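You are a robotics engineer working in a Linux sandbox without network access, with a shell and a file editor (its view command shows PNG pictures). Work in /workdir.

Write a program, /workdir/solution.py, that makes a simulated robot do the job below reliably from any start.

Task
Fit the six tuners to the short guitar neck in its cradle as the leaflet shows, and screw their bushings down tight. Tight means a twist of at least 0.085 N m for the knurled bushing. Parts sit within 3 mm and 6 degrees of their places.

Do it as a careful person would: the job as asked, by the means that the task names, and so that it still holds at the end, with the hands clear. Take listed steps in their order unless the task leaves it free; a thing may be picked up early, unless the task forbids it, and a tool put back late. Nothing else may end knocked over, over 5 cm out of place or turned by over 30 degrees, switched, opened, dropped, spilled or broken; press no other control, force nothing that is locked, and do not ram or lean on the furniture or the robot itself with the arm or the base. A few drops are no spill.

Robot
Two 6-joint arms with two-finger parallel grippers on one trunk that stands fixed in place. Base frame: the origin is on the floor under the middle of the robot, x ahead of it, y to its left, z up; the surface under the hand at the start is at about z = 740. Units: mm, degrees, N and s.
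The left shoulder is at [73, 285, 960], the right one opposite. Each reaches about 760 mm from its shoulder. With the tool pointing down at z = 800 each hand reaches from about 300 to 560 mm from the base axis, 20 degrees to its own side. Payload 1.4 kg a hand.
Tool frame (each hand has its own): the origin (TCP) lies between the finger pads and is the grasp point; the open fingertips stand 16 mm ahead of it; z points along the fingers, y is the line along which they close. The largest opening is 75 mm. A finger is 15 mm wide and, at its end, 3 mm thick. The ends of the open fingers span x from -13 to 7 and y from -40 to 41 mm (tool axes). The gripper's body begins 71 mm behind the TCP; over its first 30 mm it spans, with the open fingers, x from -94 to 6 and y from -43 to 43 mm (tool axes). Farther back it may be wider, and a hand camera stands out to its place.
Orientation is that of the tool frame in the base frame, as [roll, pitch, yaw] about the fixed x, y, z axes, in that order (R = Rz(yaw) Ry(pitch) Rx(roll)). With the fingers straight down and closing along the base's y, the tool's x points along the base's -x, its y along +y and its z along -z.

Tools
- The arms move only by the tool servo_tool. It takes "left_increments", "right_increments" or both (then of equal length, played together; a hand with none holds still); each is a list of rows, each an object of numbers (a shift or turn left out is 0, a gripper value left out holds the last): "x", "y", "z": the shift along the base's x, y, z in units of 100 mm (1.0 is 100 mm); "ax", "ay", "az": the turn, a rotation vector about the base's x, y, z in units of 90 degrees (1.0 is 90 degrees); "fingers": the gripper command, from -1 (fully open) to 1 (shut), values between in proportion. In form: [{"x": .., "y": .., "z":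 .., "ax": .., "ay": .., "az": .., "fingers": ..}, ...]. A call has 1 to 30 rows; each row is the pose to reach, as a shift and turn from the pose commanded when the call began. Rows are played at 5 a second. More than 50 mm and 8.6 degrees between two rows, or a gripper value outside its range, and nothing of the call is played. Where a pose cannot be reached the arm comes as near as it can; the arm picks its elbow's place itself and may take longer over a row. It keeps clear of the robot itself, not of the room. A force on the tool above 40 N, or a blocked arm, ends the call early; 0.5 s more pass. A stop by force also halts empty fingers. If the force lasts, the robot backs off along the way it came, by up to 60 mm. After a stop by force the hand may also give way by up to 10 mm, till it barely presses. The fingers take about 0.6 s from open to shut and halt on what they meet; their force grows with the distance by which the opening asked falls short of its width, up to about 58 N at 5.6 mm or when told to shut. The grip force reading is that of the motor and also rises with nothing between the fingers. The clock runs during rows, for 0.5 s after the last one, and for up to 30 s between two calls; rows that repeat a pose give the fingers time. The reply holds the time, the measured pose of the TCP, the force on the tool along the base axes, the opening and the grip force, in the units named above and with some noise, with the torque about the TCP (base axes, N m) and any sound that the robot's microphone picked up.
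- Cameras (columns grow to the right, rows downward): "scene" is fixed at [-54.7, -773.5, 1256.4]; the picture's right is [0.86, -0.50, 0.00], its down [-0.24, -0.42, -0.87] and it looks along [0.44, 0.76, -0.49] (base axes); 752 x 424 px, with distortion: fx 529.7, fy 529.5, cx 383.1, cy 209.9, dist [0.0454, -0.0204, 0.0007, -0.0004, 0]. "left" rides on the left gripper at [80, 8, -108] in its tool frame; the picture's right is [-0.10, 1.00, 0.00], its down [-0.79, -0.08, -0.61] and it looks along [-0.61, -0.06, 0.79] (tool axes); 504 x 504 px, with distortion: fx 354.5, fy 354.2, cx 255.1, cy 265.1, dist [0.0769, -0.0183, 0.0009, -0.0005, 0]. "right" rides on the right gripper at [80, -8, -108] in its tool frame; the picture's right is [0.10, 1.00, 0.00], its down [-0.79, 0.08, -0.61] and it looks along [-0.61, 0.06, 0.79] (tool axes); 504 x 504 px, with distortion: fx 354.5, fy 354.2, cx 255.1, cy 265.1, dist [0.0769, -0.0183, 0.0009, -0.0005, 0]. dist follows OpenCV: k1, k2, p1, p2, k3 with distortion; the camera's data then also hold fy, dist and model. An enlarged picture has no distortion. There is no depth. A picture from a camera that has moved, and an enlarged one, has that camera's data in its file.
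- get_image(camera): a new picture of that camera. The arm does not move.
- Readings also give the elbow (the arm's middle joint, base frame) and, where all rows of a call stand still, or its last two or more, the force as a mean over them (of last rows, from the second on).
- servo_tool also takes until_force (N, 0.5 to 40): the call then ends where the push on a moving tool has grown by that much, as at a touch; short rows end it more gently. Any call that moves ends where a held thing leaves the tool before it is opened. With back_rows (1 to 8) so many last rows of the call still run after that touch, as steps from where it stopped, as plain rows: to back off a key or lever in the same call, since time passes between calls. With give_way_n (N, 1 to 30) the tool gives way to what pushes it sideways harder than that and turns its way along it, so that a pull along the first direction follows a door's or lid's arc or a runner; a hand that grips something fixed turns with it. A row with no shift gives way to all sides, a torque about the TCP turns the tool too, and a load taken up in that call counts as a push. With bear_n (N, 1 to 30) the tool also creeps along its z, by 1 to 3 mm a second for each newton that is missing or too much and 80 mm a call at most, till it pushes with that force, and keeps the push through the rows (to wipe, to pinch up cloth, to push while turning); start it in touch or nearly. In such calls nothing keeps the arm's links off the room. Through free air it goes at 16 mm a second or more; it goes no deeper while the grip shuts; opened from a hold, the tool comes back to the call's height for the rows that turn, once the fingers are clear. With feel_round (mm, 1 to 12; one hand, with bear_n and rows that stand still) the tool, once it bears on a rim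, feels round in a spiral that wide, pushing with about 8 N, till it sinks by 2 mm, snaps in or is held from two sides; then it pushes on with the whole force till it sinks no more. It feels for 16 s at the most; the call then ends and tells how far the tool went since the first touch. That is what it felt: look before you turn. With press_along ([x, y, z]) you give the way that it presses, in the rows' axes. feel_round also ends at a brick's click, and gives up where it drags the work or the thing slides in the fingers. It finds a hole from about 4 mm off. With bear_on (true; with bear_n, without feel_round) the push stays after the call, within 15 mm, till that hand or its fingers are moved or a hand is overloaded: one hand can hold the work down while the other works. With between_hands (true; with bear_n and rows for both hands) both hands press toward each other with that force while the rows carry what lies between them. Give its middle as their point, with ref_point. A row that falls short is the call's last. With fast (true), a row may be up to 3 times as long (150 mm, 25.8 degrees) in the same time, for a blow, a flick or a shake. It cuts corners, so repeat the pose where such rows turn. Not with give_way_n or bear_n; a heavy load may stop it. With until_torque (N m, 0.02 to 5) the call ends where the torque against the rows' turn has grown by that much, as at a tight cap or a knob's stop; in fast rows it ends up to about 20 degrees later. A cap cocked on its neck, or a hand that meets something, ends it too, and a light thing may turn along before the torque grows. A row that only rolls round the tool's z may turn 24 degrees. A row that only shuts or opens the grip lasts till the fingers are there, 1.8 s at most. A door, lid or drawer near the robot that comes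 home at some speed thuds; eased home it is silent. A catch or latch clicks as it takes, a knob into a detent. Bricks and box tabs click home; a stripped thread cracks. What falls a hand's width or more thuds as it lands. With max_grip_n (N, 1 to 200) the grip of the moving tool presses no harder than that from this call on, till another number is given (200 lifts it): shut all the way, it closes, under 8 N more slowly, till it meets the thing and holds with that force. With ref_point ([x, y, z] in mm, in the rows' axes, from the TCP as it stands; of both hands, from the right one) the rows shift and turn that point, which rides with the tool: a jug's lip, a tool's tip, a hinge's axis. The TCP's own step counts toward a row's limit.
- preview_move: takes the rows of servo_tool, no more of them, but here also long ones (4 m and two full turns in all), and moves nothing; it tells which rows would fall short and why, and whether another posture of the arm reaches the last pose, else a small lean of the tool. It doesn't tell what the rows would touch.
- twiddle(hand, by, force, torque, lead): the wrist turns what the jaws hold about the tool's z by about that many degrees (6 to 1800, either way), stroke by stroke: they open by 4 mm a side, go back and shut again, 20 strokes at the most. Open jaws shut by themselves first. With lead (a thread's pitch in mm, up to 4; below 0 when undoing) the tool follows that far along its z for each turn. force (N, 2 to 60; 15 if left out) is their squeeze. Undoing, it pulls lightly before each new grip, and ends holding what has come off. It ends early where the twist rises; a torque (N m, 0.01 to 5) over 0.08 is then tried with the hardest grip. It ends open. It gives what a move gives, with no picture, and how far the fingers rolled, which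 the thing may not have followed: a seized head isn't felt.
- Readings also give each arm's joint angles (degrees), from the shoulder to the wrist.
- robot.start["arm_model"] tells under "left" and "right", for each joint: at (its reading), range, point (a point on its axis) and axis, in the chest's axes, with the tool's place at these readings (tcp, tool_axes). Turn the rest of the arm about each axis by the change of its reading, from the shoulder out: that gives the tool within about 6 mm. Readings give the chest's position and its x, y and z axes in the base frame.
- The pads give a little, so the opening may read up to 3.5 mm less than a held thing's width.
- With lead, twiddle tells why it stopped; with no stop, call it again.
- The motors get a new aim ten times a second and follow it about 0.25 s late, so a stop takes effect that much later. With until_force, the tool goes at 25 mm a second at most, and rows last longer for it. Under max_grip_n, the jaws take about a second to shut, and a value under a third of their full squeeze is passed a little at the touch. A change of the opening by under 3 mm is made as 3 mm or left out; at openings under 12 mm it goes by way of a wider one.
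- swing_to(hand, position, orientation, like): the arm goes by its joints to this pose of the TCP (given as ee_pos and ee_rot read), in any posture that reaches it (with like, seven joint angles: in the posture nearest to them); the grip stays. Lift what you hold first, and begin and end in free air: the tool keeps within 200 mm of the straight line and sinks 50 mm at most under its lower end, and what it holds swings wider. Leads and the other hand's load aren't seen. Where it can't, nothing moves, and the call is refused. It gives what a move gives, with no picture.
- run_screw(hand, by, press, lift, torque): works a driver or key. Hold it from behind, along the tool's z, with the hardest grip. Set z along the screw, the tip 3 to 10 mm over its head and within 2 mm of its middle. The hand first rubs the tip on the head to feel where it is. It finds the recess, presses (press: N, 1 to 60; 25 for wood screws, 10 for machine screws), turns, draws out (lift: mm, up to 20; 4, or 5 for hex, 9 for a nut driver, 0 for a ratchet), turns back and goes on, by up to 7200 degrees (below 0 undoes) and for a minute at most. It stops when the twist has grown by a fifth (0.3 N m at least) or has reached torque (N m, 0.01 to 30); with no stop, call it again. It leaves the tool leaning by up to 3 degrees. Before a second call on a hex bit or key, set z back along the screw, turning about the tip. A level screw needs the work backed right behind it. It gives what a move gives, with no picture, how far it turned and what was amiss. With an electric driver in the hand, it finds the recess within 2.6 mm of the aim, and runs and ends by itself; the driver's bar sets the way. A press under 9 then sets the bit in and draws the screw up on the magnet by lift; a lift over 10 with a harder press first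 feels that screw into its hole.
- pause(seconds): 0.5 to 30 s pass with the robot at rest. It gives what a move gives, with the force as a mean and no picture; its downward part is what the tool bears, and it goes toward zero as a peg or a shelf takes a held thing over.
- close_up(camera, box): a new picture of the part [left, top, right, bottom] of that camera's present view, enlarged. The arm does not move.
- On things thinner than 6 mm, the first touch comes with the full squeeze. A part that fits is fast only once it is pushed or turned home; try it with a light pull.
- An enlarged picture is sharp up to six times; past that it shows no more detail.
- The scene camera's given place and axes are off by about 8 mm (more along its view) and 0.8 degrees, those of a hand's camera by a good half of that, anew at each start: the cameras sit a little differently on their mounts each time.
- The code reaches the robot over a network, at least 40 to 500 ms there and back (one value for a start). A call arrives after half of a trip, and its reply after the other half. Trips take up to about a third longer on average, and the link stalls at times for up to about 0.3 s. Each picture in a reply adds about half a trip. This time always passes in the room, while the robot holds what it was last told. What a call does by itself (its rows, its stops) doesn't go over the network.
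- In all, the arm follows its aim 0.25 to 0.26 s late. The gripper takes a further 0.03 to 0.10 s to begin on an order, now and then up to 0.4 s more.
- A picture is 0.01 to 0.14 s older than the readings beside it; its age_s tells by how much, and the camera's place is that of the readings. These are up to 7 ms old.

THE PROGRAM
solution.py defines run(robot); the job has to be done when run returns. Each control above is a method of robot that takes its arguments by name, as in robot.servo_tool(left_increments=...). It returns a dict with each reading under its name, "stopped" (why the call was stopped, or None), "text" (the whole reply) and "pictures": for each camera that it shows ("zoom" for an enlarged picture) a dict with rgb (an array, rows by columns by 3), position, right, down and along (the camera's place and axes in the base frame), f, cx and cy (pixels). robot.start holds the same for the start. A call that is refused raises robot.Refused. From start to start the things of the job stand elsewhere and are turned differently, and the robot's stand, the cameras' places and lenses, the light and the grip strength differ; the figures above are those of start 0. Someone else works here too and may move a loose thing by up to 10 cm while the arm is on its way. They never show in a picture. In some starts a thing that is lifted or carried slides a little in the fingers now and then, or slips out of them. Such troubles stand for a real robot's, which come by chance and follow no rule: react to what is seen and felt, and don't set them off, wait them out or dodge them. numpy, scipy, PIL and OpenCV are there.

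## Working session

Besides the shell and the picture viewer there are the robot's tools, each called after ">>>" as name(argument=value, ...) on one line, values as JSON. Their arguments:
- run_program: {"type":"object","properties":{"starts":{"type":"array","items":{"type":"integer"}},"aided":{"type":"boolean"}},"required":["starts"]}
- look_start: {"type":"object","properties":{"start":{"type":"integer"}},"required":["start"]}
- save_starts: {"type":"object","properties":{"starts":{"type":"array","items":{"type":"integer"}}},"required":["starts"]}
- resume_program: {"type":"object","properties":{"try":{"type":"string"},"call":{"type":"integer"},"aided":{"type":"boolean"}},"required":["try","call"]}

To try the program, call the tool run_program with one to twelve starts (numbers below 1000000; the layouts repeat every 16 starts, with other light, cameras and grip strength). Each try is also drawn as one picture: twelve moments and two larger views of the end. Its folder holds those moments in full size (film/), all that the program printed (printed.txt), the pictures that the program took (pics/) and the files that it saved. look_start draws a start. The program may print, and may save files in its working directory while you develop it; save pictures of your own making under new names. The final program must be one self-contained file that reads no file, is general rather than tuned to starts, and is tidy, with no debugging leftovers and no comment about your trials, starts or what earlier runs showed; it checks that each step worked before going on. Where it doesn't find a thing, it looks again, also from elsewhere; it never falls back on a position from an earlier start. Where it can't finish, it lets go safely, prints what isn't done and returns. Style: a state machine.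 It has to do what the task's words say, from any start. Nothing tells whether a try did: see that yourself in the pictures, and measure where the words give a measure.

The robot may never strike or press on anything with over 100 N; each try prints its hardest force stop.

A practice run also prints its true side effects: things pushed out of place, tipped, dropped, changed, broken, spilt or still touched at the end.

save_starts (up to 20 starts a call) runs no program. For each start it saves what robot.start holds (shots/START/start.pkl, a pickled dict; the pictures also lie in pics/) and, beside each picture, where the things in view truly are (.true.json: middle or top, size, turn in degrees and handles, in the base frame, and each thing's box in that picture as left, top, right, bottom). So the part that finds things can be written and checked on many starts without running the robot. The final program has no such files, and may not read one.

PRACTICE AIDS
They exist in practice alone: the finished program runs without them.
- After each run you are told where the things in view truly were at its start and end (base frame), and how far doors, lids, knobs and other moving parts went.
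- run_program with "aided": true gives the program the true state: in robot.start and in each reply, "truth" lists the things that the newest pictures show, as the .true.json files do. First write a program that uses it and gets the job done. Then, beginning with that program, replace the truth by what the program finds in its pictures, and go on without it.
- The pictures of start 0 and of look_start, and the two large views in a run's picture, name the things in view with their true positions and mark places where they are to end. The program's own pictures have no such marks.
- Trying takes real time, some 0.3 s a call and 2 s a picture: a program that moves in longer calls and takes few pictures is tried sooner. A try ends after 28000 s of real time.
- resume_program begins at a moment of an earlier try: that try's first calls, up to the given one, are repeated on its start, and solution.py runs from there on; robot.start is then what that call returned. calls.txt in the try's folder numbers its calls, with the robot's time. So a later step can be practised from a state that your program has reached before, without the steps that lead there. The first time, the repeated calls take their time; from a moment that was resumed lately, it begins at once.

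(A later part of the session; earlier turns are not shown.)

>>> run_program(starts=[0,4,5,7], aided=true)

```text
start 0: the program ran to its end; ended at 153 s after 115 calls; force stops 0; side effects: none; picture: runs/035_start0/film.png
truly, at the start (base frame, mm): short guitar neck middle [472.0, 124.0, 753.0], turned -88.0 degrees; sealed tuner middle [332.0, -445.0, 760.0], turned -9.0 degrees; sealed tuner middle [625.0, -275.0, 760.0], turned -54.0 degrees; sealed tuner middle [337.0, -310.0, 769.0], turned 180.0 degrees; sealed tuner middle [397.0, -320.0, 769.0], turned -163.0 degrees; sealed tuner middle [207.0, -170.0, 760.0], turned -8.0 degrees; sealed tuner middle [526.0, -226.0, 760.0], turned -2.0 degrees; knurled bushing middle [215.0, -1.0, 746.0], turned -2.0 degrees; knurled bushing middle [347.0, -204.0, 746.0], turned 155.0 degrees; knurled bushing middle [331.0, -257.0, 755.0], turned -41.0 degrees; knurled bushing middle [396.0, -188.0, 746.0], turned -160.0 degrees; knurled bushing middle [525.0, -289.0, 746.0], turned -42.0 degrees; tuner board middle [357.0, -285.0, 749.0], turned -90.0 degrees; neck cradle middle [317.0, 120.0, 765.0], turned -90.0 degrees; red patch lead middle [439.0, -567.0, 743.0]; tuner leaflet middle [663.0, -21.0, 873.0], turned -93.0 degrees
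truly, at the end (base frame, mm): short guitar neck middle [472.0, 124.0, 753.0], turned -88.0 degrees; sealed tuner middle [332.0, -445.0, 760.0], turned -9.0 degrees; sealed tuner middle [625.0, -275.0, 760.0], turned -54.0 degrees; sealed tuner middle [337.0, -310.0, 769.0], turned 180.0 degrees; sealed tuner middle [397.0, -320.0, 769.0], turned -163.0 degrees; sealed tuner middle [207.0, -170.0, 760.0], turned -8.0 degrees; sealed tuner middle [526.0, -226.0, 760.0], turned -2.0 degrees; knurled bushing middle [215.0, -1.0, 746.0], turned -2.0 degrees; knurled bushing middle [178.0, -236.0, 746.0], turned 95.0 degrees; knurled bushing middle [347.0, -204.0, 746.0], turned 155.0 degrees; knurled bushing middle [331.0, -257.0, 755.0], turned -41.0 degrees; knurled bushing middle [396.0, -188.0, 746.0], turned -160.0 degrees; knurled bushing middle [525.0, -289.0, 746.0], turned -42.0 degrees; tuner board middle [357.0, -285.0, 749.0], turned -90.0 degrees; shipping box right front ear middle [268.0, 719.0, 741.0], turned to -0.0 degrees (shut 90.0, open 0.0); carton middle [447.0, 610.0, 749.0], turned 0.0 degrees
truly, parts that move: shipping box right front ear turns from 90 (shut) to 0 (open) degrees: -0 at the start, -0 to -0 on the way, -0 at the end; shipping box right side turns from 90 (shut) to 0 (open) degrees: 0 at the start, 0 to 0 on the way, 0 at the end
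. -15. 150.  18.   7.  94.] pred err [ 0.17 -0.44  0.38  0.31 -0.06  0.01] sup 0.63 misfit max 7.2 [56 t=92 real=97 pics=29]
  10 [  8. -35. 154.  35. -25.  93.] pred err [-0.61  0.74  0.37  0.16 -0.08  0.17] sup 0.66 misfit max 7.6 [58 t=95 real=100 pics=30]
  11 [  4.  24.  99.  74. -30.  98.] pred err [ 0.3  -0.55  0.21  0.   -0.4  -0.17] sup 0.71 misfit max 7.5 [60 t=98 real=103 pics=31]
right errors [-0.12  0.06  0.4   2.97 -0.74  0.81  0.    0.01 -0.03  0.18  0.13  0.   13.3  -2.23 -6.3  -0.3  -1.17 -0.    2.52 -0.89 -6.27 -0.47  0.03  0.24] cradle [ 317.21 -105.73  770.6 ] -0.15621096415471614 lag [0.13 0.23 0.17 0.72 0.46 0.45]
[5.17 3.68 5.65 1.72 6.21 2.27 6.97 6.43 3.1  1.67 7.18 5.85 4.87 2.87 3.07 7.46 1.84 2.01 2.48 2.48 3.37 1.04 3.4  1.68 3.03 1.53 1.3  2.55 2.97 2.59]
view [ 377.21 -295.73  740.  ] right [  5.   7.  92.  79.   0. 109.] cost 0.3 [61 t=101 real=104 pics=31]
view [ 487.21 -165.73  740.  ] right [ -9.  18.  89.  65. -29.  97.] cost 0.3 [71 t=104 real=112 pics=40]
view [487.21  -5.73 740.  ] right [  58.   31.   69.   66.   28. -111.] cost 1.4 [78 t=111 real=121 pics=46]
view [487.21 174.27 740.  ] left [ 10.  18.  89.  65.  29. -97.] cost 0.7 [81 t=118 real=126 pics=47]
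view [318.54 384.27 770.6 ] left [ 25.   7. 121.  45.  -2. -36.] cost 0.5 [83 t=120 real=128 pics=48]
view [207.21  94.27 740.  ] left [-10. -18. 142.  54.  29. -85.] cost 0.5 [86 t=123 real=131 pics=50]
view [ 207.21 -105.73  740.  ] left [ -50.   12.  114.   36.   27. -115.] cost 0.5 [89 t=126 real=134 pics=52]
view [ 377.21 -105.73  740.  ] left [ -34.   29.   91.   42.   28. -113.] cost 0.3 [94 t=129 real=138 pics=56]
view [ 527.21 -105.73  740.  ] right [  2.  43.  69.  64. -29.  92.] cost 0.7 [97 t=135 real=142 pics=57]
view [ 527.21 -245.73  740.  ] right [-17.  36.  82.  60. -29.  87.] cost 0.3 [99 t=137 real=145 pics=58]
view [ 657.21 -305.73  740.  ] right [-17.  64.  44.  61. -28. 104.] cost 1.4 [103 t=141 real=148 pics=61]
view [ 547.21 -415.73  740.  ] right [-35.  48.  60.  72. -29.  83.] cost 0.5 [105 t=146 real=151 pics=62]
view [ 357.21 -435.73  740.  ] right [-53.  35.  83.  79. -22.  47.] cost 0.4 [107 t=148 real=153 pics=63]
view [ 207.21 -405.73  740.  ] right [-58.  26.  99.  82.  -7.  15.] cost 0.3 [110 t=150 real=156 pics=65]
view [ 207.21 -255.73  740.  ] right [-37.   2. 129.  72. -17.  33.] cost 0.4 [113 t=153 real=159 pics=67]
frame offset [ 0.21 -0.73  0.  ] 12 parts [3, 2, 3, 4, 4, 3, 5, 4, 3, 2, 1, 1] [115 t=153 real=160 pics=69]

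start 4: the program ran to its end; ended at 149 s after 116 calls; force stops 0; side effects: none; picture: runs/035_start4/film.png
truly, at the start (base frame, mm): short guitar neck middle [473.0, 210.0, 753.0], turned -95.0 degrees; sealed tuner middle [298.0, -286.0, 749.0], turned 47.0 degrees; sealed tuner middle [199.0, -193.0, 760.0], turned -3.0 degrees; sealed tuner middle [337.0, -210.0, 769.0], turned -180.0 degrees; sealed tuner middle [377.0, -210.0, 769.0], turned -180.0 degrees; sealed tuner middle [348.0, -293.0, 760.0], turned 38.0 degrees; sealed tuner middle [442.0, -146.0, 769.0], turned 128.0 degrees; knurled bushing middle [241.0, 76.0, 746.0], turned 135.0 degrees; knurled bushing middle [603.0, -213.0, 746.0], turned 156.0 degrees; knurled bushing middle [337.0, -149.0, 755.0], turned 90.0 degrees; knurled bushing middle [368.0, -110.0, 746.0], turned 100.0 degrees; knurled bushing middle [368.0, -152.0, 755.0], turned -157.0 degrees; knurled bushing middle [532.0, -130.0, 746.0], turned 79.0 degrees; red plug middle [419.0, -550.0, 746.0], turned 90.0 degrees; red patch lead middle [439.0, -466.0, 743.0]; neck cradle middle [317.0, 220.0, 765.0], turned -90.0 degrees
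truly, at the end (base frame, mm): short guitar neck middle [473.0, 210.0, 753.0], turned -95.0 degrees; sealed tuner middle [298.0, -286.0, 749.0], turned 47.0 degrees; sealed tuner middle [199.0, -193.0, 760.0], turned -3.0 degrees; sealed tuner middle [337.0, -210.0, 769.0], turned -180.0 degrees; sealed tuner middle [377.0, -210.0, 769.0], turned -180.0 degrees; sealed tuner middle [348.0, -293.0, 760.0], turned 38.0 degrees; sealed tuner middle [442.0, -146.0, 769.0], turned 128.0 degrees; knurled bushing middle [241.0, 76.0, 746.0], turned 135.0 degrees; knurled bushing middle [603.0, -213.0, 746.0], turned 156.0 degrees; knurled bushing middle [337.0, -149.0, 755.0], turned 90.0 degrees; knurled bushing middle [368.0, -110.0, 746.0], turned 100.0 degrees; knurled bushing middle [368.0, -152.0, 755.0], turned -157.0 degrees; knurled bushing middle [532.0, -130.0, 746.0], turned 79.0 degrees; tuner board middle [357.0, -185.0, 749.0], turned -90.0 degrees; red patch lead middle [439.0, -466.0, 743.0]; neck cradle middle [317.0, 220.0, 765.0], turned -90.0 degrees
9 [ 28.  -1. 125.  41. -25. -97.] pred err [-0.49  0.36  0.06  0.13 -0.51 -0.03] sup 0.61 misfit max 5.6 [56 t=85 real=92 pics=29]
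  10 [ 75.  37.  79.  78.  33. -32.] pred err [-0.87 -1.1  -0.38 -0.17  0.6  -0.1 ] sup 0.67 misfit max 5.6 [58 t=88 real=95 pics=30]
  11 [59. 53. 57. 84. 23. 33.] pred err [-1.62  0.58 -0.07 -0.11  0.55  0.07] sup 0.63 misfit max 6.5 [60 t=92 real=98 pics=31]
right errors [ -0.06  -0.28   0.55  -5.82   0.56  -0.88   0.    -0.02   0.01  -0.11  -0.06   0.   -21.21   1.47  -1.53   0.35  -0.56  -0.    -1.13  -4.2   -3.45  -0.13   0.33  -0.05] cradle [317.86  -4.75 770.6 ] 0.08953642513795391 lag [0.06 0.21 0.15 0.35 0.52 0.52]
[4.7  1.41 3.09 1.24 4.81 2.83 2.48 4.82 2.3  2.53 2.46 5.64 3.07 2.05 3.54 5.95 2.37 3.27 1.15 3.72 2.48 3.77 4.1  2.76 5.01 3.81 3.28 3.01 2.37 6.47]
view [ 377.86 -194.75  740.  ] right [ 51.  11.  98.  80.  29. -83.] cost 0.8 [61 t=95 real=99 pics=31]
view [487.86 -64.75 740.  ] right [  50.   37.   62.   81.   29. -100.] cost 0.5 [71 t=100 real=107 pics=40]
view [487.86  95.25 740.  ] right [  59.   65.   29.   83.   28. -108.] cost 1.8 [77 t=105 real=113 pics=45]
view [487.86 275.25 740.  ] left [ 22.  19.  87.  72.  29. -97.] cost 0.7 [81 t=117 real=122 pics=46]
view [317.09 485.25 770.6 ] left [ 41.  18. 109.  56.  -0. -63.] cost 0.3 [83 t=119 real=124 pics=47]
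view [207.86 195.25 740.  ] left [ 20.  -2. 131.  72.  24. -49.] cost 0.3 [86 t=122 real=127 pics=49]
view [207.86  -4.75 740.  ] left [-31.   8. 120.  54.  30. -89.] cost 0.6 [88 t=124 real=129 pics=50]
view [377.86  -4.75 740.  ] left [ -21.   16.  110.   44.   28. -112.] cost 0.2 [91 t=126 real=132 pics=52]
view [527.86  -4.75 740.  ] left [ -15.   50.   56.   68.   29. -105.] cost 0.7 [93 t=129 real=134 pics=53]
view [ 527.86 -144.75  740.  ] right [ -3.  39.  77.  63. -30. 105.] cost 0.7 [96 t=134 real=138 pics=54]
view [ 657.86 -204.75  740.  ] right [21. 54. 48. 63. 22. 47.] cost 3.6 [101 t=138 real=142 pics=58]
view [ 547.86 -314.75  740.  ] right [-13.  49.  49.  83. -14. 109.] cost 0.6 [104 t=141 real=145 pics=60]
view [ 357.86 -334.75  740.  ] right [-38.  24.  98.  76. -28.  65.] cost 0.8 [107 t=144 real=148 pics=62]
view [ 207.86 -304.75  740.  ] right [-40.  15. 112.  84. -17.  33.] cost 0.3 [110 t=146 real=150 pics=64]
view [ 207.86 -154.75  740.  ] right [-15. -13. 140.  67. -29.  74.] cost 0.4 [114 t=149 real=154 pics=67]
frame offset [0.86 0.25 0.  ] 12 parts [3, 4, 3, 4, 3, 3, 5, 3, 2, 1, 1, 1] [116 t=149 real=155 pics=69]

start 5: the program ran to its end; ended at 175 s after 118 calls; force stops 0; side effects: none; picture: runs/035_start5/film.png
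truly, at the start (base frame, mm): short guitar neck middle [569.0, 258.0, 753.0], turned -84.0 degrees; sealed tuner middle [393.0, -269.0, 760.0], turned -50.0 degrees; sealed tuner middle [300.0, 1.0, 760.0], turned 115.0 degrees; sealed tuner middle [437.0, -160.0, 769.0], turned -180.0 degrees; sealed tuner middle [477.0, -160.0, 769.0], turned -180.0 degrees; sealed tuner middle [376.0, -171.0, 769.0], turned -81.0 degrees; sealed tuner middle [602.0, -109.0, 762.0], turned -141.0 degrees; knurled bushing middle [315.0, 229.0, 746.0], turned 96.0 degrees; knurled bushing middle [708.0, -85.0, 746.0], turned 16.0 degrees; knurled bushing middle [465.0, -50.0, 746.0], turned -29.0 degrees; knurled bushing middle [428.0, -106.0, 755.0], turned -134.0 degrees; knurled bushing middle [504.0, -96.0, 755.0], turned 169.0 degrees; knurled bushing middle [614.0, -162.0, 746.0], turned -65.0 degrees; neck cradle middle [417.0, 270.0, 765.0], turned -90.0 degrees; red plug middle [519.0, -500.0, 746.0], turned 90.0 degrees; red patch lead middle [539.0, -417.0, 743.0]
truly, at the end (base frame, mm): short guitar neck middle [569.0, 258.0, 753.0], turned -84.0 degrees; sealed tuner middle [393.0, -269.0, 760.0], turned -50.0 degrees; sealed tuner middle [300.0, 1.0, 760.0], turned 115.0 degrees; sealed tuner middle [437.0, -160.0, 769.0], turned -180.0 degrees; sealed tuner middle [477.0, -160.0, 769.0], turned -180.0 degrees; sealed tuner middle [376.0, -171.0, 769.0], turned -81.0 degrees; sealed tuner middle [602.0, -109.0, 762.0], turned -141.0 degrees; knurled bushing middle [315.0, 229.0, 746.0], turned 96.0 degrees; knurled bushing middle [708.0, -85.0, 746.0], turned 16.0 degrees; knurled bushing middle [465.0, -50.0, 746.0], turned -29.0 degrees; knurled bushing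 middle [428.0, -106.0, 755.0], turned -134.0 degrees; knurled bushing middle [504.0, -96.0, 755.0], turned 169.0 degrees; knurled bushing middle [614.0, -162.0, 746.0], turned -65.0 degrees; tuner board middle [457.0, -135.0, 749.0], turned -90.0 degrees; red patch lead middle [539.0, -417.0, 743.0]; neck cradle middle [417.0, 270.0, 765.0], turned -90.0 degrees
t max 9.4 [54 t=96 real=94 pics=28]
  9 [ 30.  52.  62.  56. -26.  32.] pred err [ 0.59  2.41 -0.14  0.08  0.01  0.11] sup 0.59 misfit max 9.9 [56 t=99 real=96 pics=29]
  10 [ 41.  48.  61.  61. -19. -80.] pred err [-0.57  1.65  0.19  0.22  0.19  0.09] sup 0.65 misfit max 8.8 [58 t=104 real=100 pics=30]
  11 [ 32.  14. 107.  30. -23. -95.] pred err [-1.18  0.68  0.04 -0.03  0.19  0.21] sup 0.59 misfit max 8.4 [60 t=107 real=104 pics=31]
right errors [-0.22  1.5   0.37  5.43 -1.06  0.78  0.   -0.05 -0.01 -0.37  0.17  0.   24.34 -3.5  -5.77  0.4  -1.5  -0.    3.09  2.09 -2.05  0.1  -0.05 -0.24] cradle [418.51  45.48 770.6 ] -0.06122338412209477 lag [0.09 0.23 0.14 0.43 0.61 0.57]
[1.51 3.78 2.64 1.61 5.18 2.96 5.34 7.49 2.23 4.13 5.27 5.09 2.6  2.48 2.69 7.05 1.88 1.36 1.72 8.39 3.03 8.18 5.67 2.85 2.37 4.14 6.5  5.38 3.18 3.25]
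view [ 478.51 -144.52  740.  ] right [  50.   15.   92.   61.   30. -103.] cost 0.5 [61 t=110 real=105 pics=31]
view [588.51 -14.52 740.  ] right [29. 41. 46. 72.  0. -2.] cost 1.8 [72 t=119 real=117 pics=41]
view [588.51 145.48 740.  ] left [-35.  56.  44.  76. -27. 101.] cost 1.6 [79 t=129 real=126 pics=46]
view [588.51 325.48 740.  ] left [-17.  45.  65.  66. -27. 104.] cost 1.1 [81 t=132 real=129 pics=47]
view [419.04 535.48 770.6 ] left [ 10.  40.  85.  60. -28.  83.] cost 0.4 [83 t=135 real=131 pics=48]
view [308.51 245.48 740.  ] left [-11.   1. 113.  69.   2.  19.] cost 0.5 [86 t=138 real=134 pics=50]
view [308.51  45.48 740.  ] left [-43.  22.  88.  72.   3. -28.] cost 0.4 [89 t=141 real=138 pics=52]
view [478.51  45.48 740.  ] left [ -8.  36.  78.  63.  32. -99.] cost 0.5 [93 t=146 real=142 pics=55]
view [628.51  45.48 740.  ] left [-31.  41.  70.  45. -13. -28.] cost 3.7 [95 t=149 real=145 pics=56]
view [628.51 -94.52 740.  ] right [  4.  51.  54.  59. -27. 111.] cost 0.8 [100 t=157 real=151 pics=59]
view [ 758.51 -154.52  740.  ] right [24. 47. 47. 55. 19. 34.] cost 4.3 [106 t=162 real=157 pics=64]
view [ 648.51 -264.52  740.  ] right [-14.  50.  57.  60. -27. 107.] cost 0.5 [108 t=165 real=159 pics=65]
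view [ 458.51 -284.52  740.  ] right [-24.  36.  79.  72. -25.  62.] cost 0.4 [110 t=168 real=162 pics=66]
view [ 308.51 -254.52  740.  ] right [-20.  24. 100.  75. -17.  35.] cost 0.3 [113 t=171 real=164 pics=68]
view [ 308.51 -104.52  740.  ] right [  4.   6. 122.  53. -28.  76.] cost 0.3 [115 t=173 real=166 pics=69]
frame offset [1.51 0.48 0.  ] 12 parts [2, 2, 3, 2, 4, 4, 5, 2, 4, 3, 1, 3] [118 t=173 real=168 pics=72]

start 7: the program ran to its end; ended at 158 s after 116 calls; force stops 0; side effects: none; picture: runs/035_start7/film.png
truly, at the start (base frame, mm): short guitar neck middle [472.0, 176.0, 753.0], turned -92.0 degrees; sealed tuner middle [454.0, -398.0, 760.0], turned -105.0 degrees; sealed tuner middle [227.0, -181.0, 764.0], turned -40.0 degrees; sealed tuner middle [316.0, -268.0, 769.0], turned 39.0 degrees; sealed tuner middle [377.0, -260.0, 769.0], turned 180.0 degrees; sealed tuner middle [395.0, -355.0, 760.0], turned 180.0 degrees; sealed tuner middle [471.0, -258.0, 769.0], turned 93.0 degrees; knurled bushing middle [580.0, -339.0, 746.0], turned -162.0 degrees; knurled bushing middle [197.0, -245.0, 746.0], turned -14.0 degrees; knurled bushing middle [337.0, -199.0, 755.0], turned 90.0 degrees; knurled bushing middle [377.0, -199.0, 755.0], turned 90.0 degrees; knurled bushing middle [410.0, -240.0, 755.0], turned -99.0 degrees; knurled bushing middle [506.0, -212.0, 746.0], turned -178.0 degrees; neck cradle middle [317.0, 170.0, 765.0], turned -90.0 degrees; tuner board middle [357.0, -235.0, 749.0], turned -90.0 degrees; red patch lead middle [439.0, -517.0, 743.0]
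truly, at the end (base frame, mm): short guitar neck middle [472.0, 176.0, 753.0], turned -92.0 degrees; sealed tuner middle [454.0, -398.0, 760.0], turned -105.0 degrees; sealed tuner middle [227.0, -181.0, 764.0], turned -40.0 degrees; sealed tuner middle [316.0, -268.0, 769.0], turned 39.0 degrees; sealed tuner middle [377.0, -260.0, 769.0], turned 180.0 degrees; sealed tuner middle [395.0, -355.0, 760.0], turned 180.0 degrees; sealed tuner middle [471.0, -258.0, 769.0], turned 93.0 degrees; knurled bushing middle [580.0, -339.0, 746.0], turned -162.0 degrees; knurled bushing middle [197.0, -245.0, 746.0], turned -14.0 degrees; knurled bushing middle [337.0, -199.0, 755.0], turned 90.0 degrees; knurled bushing middle [377.0, -199.0, 755.0], turned 90.0 degrees; knurled bushing middle [410.0, -240.0, 755.0], turned -99.0 degrees; knurled bushing middle [506.0, -212.0, 746.0], turned -178.0 degrees; tuner board middle [357.0, -235.0, 749.0], turned -90.0 degrees; carton middle [447.0, 660.0, 749.0], turned 0.0 degrees; shipping box right front ear middle [268.0, 769.0, 741.0], turned to -0.0 degrees (shut 90.0, open 0.0)
truly, parts that move: shipping box right front ear turns from 90 (shut) to 0 (open) degrees: -0 at the start, -0 to -0 on the way, -0 at the end
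[ 10.  29.  92.  75. -34. 104.] pred err [ 0.21  1.03  1.08  0.48 -0.38  0.06] sup 0.73 misfit max 8.7 [56 t=93 real=97 pics=29]
  10 [ 15.  21.  98.  67. -33. -52.] pred err [ 0.51 -0.51  0.78 -0.04 -0.2  -0.04] sup 0.67 misfit max 8.4 [58 t=98 real=101 pics=30]
  11 [  19.   -9.  132.   41.  -30. -109.] pred err [-0.13  0.76 -0.59  0.2  -0.19  0.03] sup 0.61 misfit max 8.5 [60 t=101 real=104 pics=31]
right errors [ 0.37 -0.25 -0.16 -0.16  2.36  0.85  0.   -0.01  0.02  0.1  -0.13  0.   -0.71  2.99 -3.41  0.12 -0.21  0.   -1.4  -1.04  1.47  0.25  0.15 -0.13] cradle [318.23 -54.72 770.6 ] -0.1983120838331072 lag [0.06 0.25 0.22 0.46 0.57 0.72]
[4.36 2.28 2.6  2.04 1.29 2.19 5.67 3.18 1.29 2.78 2.09 7.83 3.36 2.05 5.05 8.47 1.55 3.   1.84 4.25 1.48 2.72 2.83 2.34 1.32 3.11 4.   3.27 2.28 2.25]
view [ 378.23 -244.72  740.  ] right [ 45.  13.  94.  82.  27. -73.] cost 0.6 [61 t=104 real=106 pics=31]
view [ 488.23 -114.72  740.  ] right [  47.   23.   81.   68.   27. -105.] cost 0.3 [71 t=109 real=114 pics=40]
view [488.23  45.28 740.  ] right [  59.   45.   46.   80.   26. -109.] cost 0.7 [77 t=113 real=121 pics=45]
view [488.23 225.28 740.  ] left [ 17.  24.  81.  74.  31. -87.] cost 0.7 [80 t=121 real=127 pics=46]
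view [319.93 435.27 770.6 ] left [ 52.  41.  87.  75.  19. -34.] cost 0.5 [82 t=124 real=129 pics=47]
view [208.23 145.28 740.  ] left [  1.   1. 129.  65.  26. -54.] cost 0.6 [85 t=127 real=133 pics=49]
view [208.23 -54.72 740.  ] left [-39.  20. 104.  57.  32. -82.] cost 0.5 [87 t=130 real=135 pics=50]
view [378.23 -54.72 740.  ] left [ -26.   28.   94.   51.   31. -102.] cost 0.2 [91 t=133 real=138 pics=53]
view [528.23 -54.72 740.  ] left [ -20.   50.   57.   60.   29. -113.] cost 0.5 [93 t=135 real=140 pics=54]
view [ 528.23 -194.72  740.  ] right [-11.  37.  77.  63. -32.  94.] cost 0.7 [96 t=141 real=144 pics=55]
view [ 658.23 -254.72  740.  ] right [-13.  64.  43.  62. -31. 110.] cost 1.4 [100 t=146 real=148 pics=58]
view [ 548.23 -364.72  740.  ] right [-20.  45.  56.  77. -17. 100.] cost 0.6 [103 t=148 real=151 pics=60]
view [ 358.23 -384.72  740.  ] right [-48.  27.  94.  76. -27.  53.] cost 0.6 [107 t=152 real=155 pics=63]
view [ 208.23 -354.72  740.  ] right [-51.  19. 107.  82. -14.  21.] cost 0.3 [110 t=154 real=158 pics=65]
view [ 208.23 -204.72  740.  ] right [-24.  -2. 130.  73. -25.  47.] cost 0.4 [113 t=157 real=161 pics=67]
frame offset [1.23 0.28 0.  ] 12 parts [2, 2, 4, 4, 3, 3, 3, 3, 2, 2, 1, 1] [116 t=157 real=163 pics=70]
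```

```bash
cd /workdir; cp solution.py dev/collect2.py; ls dev src runs | head -120
```

```text
dev:
__pycache__
build.py
collect0.py
collect1.py
collect2.py
data.py
dv.py
e1.py
e2.py
e3.py
e4.py
e5.py
e6.py
edge.py
kin.py
layouts.py
mont.py
mot.py
plot.py
rect.py
rect2.py
rv.py
sf.py
sfit.py
sfm1.py
sfm2.py
sfm3.py
shapes.py
t1.py
t2.py
t3.py
t4.py
t5.py
t6.py
t7.py
u1.py
u2.py
u3.py
u4.py
u5.py
v1.py
v2.py
v3.py
v4.py
v5.py
v6.py
vis.py
xlib.py
xp.py

runs:
002_start1
003_start2
004_start2
005_start0
006_start0
007_start0
008_start0
009_start0
010_start0
011_start0
012_start0
013_start0
014_start0
016_start0
017_start0
018_start0
019_start0
020_start0
021_start0
022_start0
023_start0
024_start0
025_start0
026_start0
027_start0
028_start0
029_start0
030_start0
030_start5
031_start5
032_start0
032_start13
032_start15
033_start0
034_start0
035_start0
035_start4
035_start5
035_start7

src:
1_geometry.py
2_arm.py
3_vision.py
4_models.py
5_motion.py
6_finding.py
```

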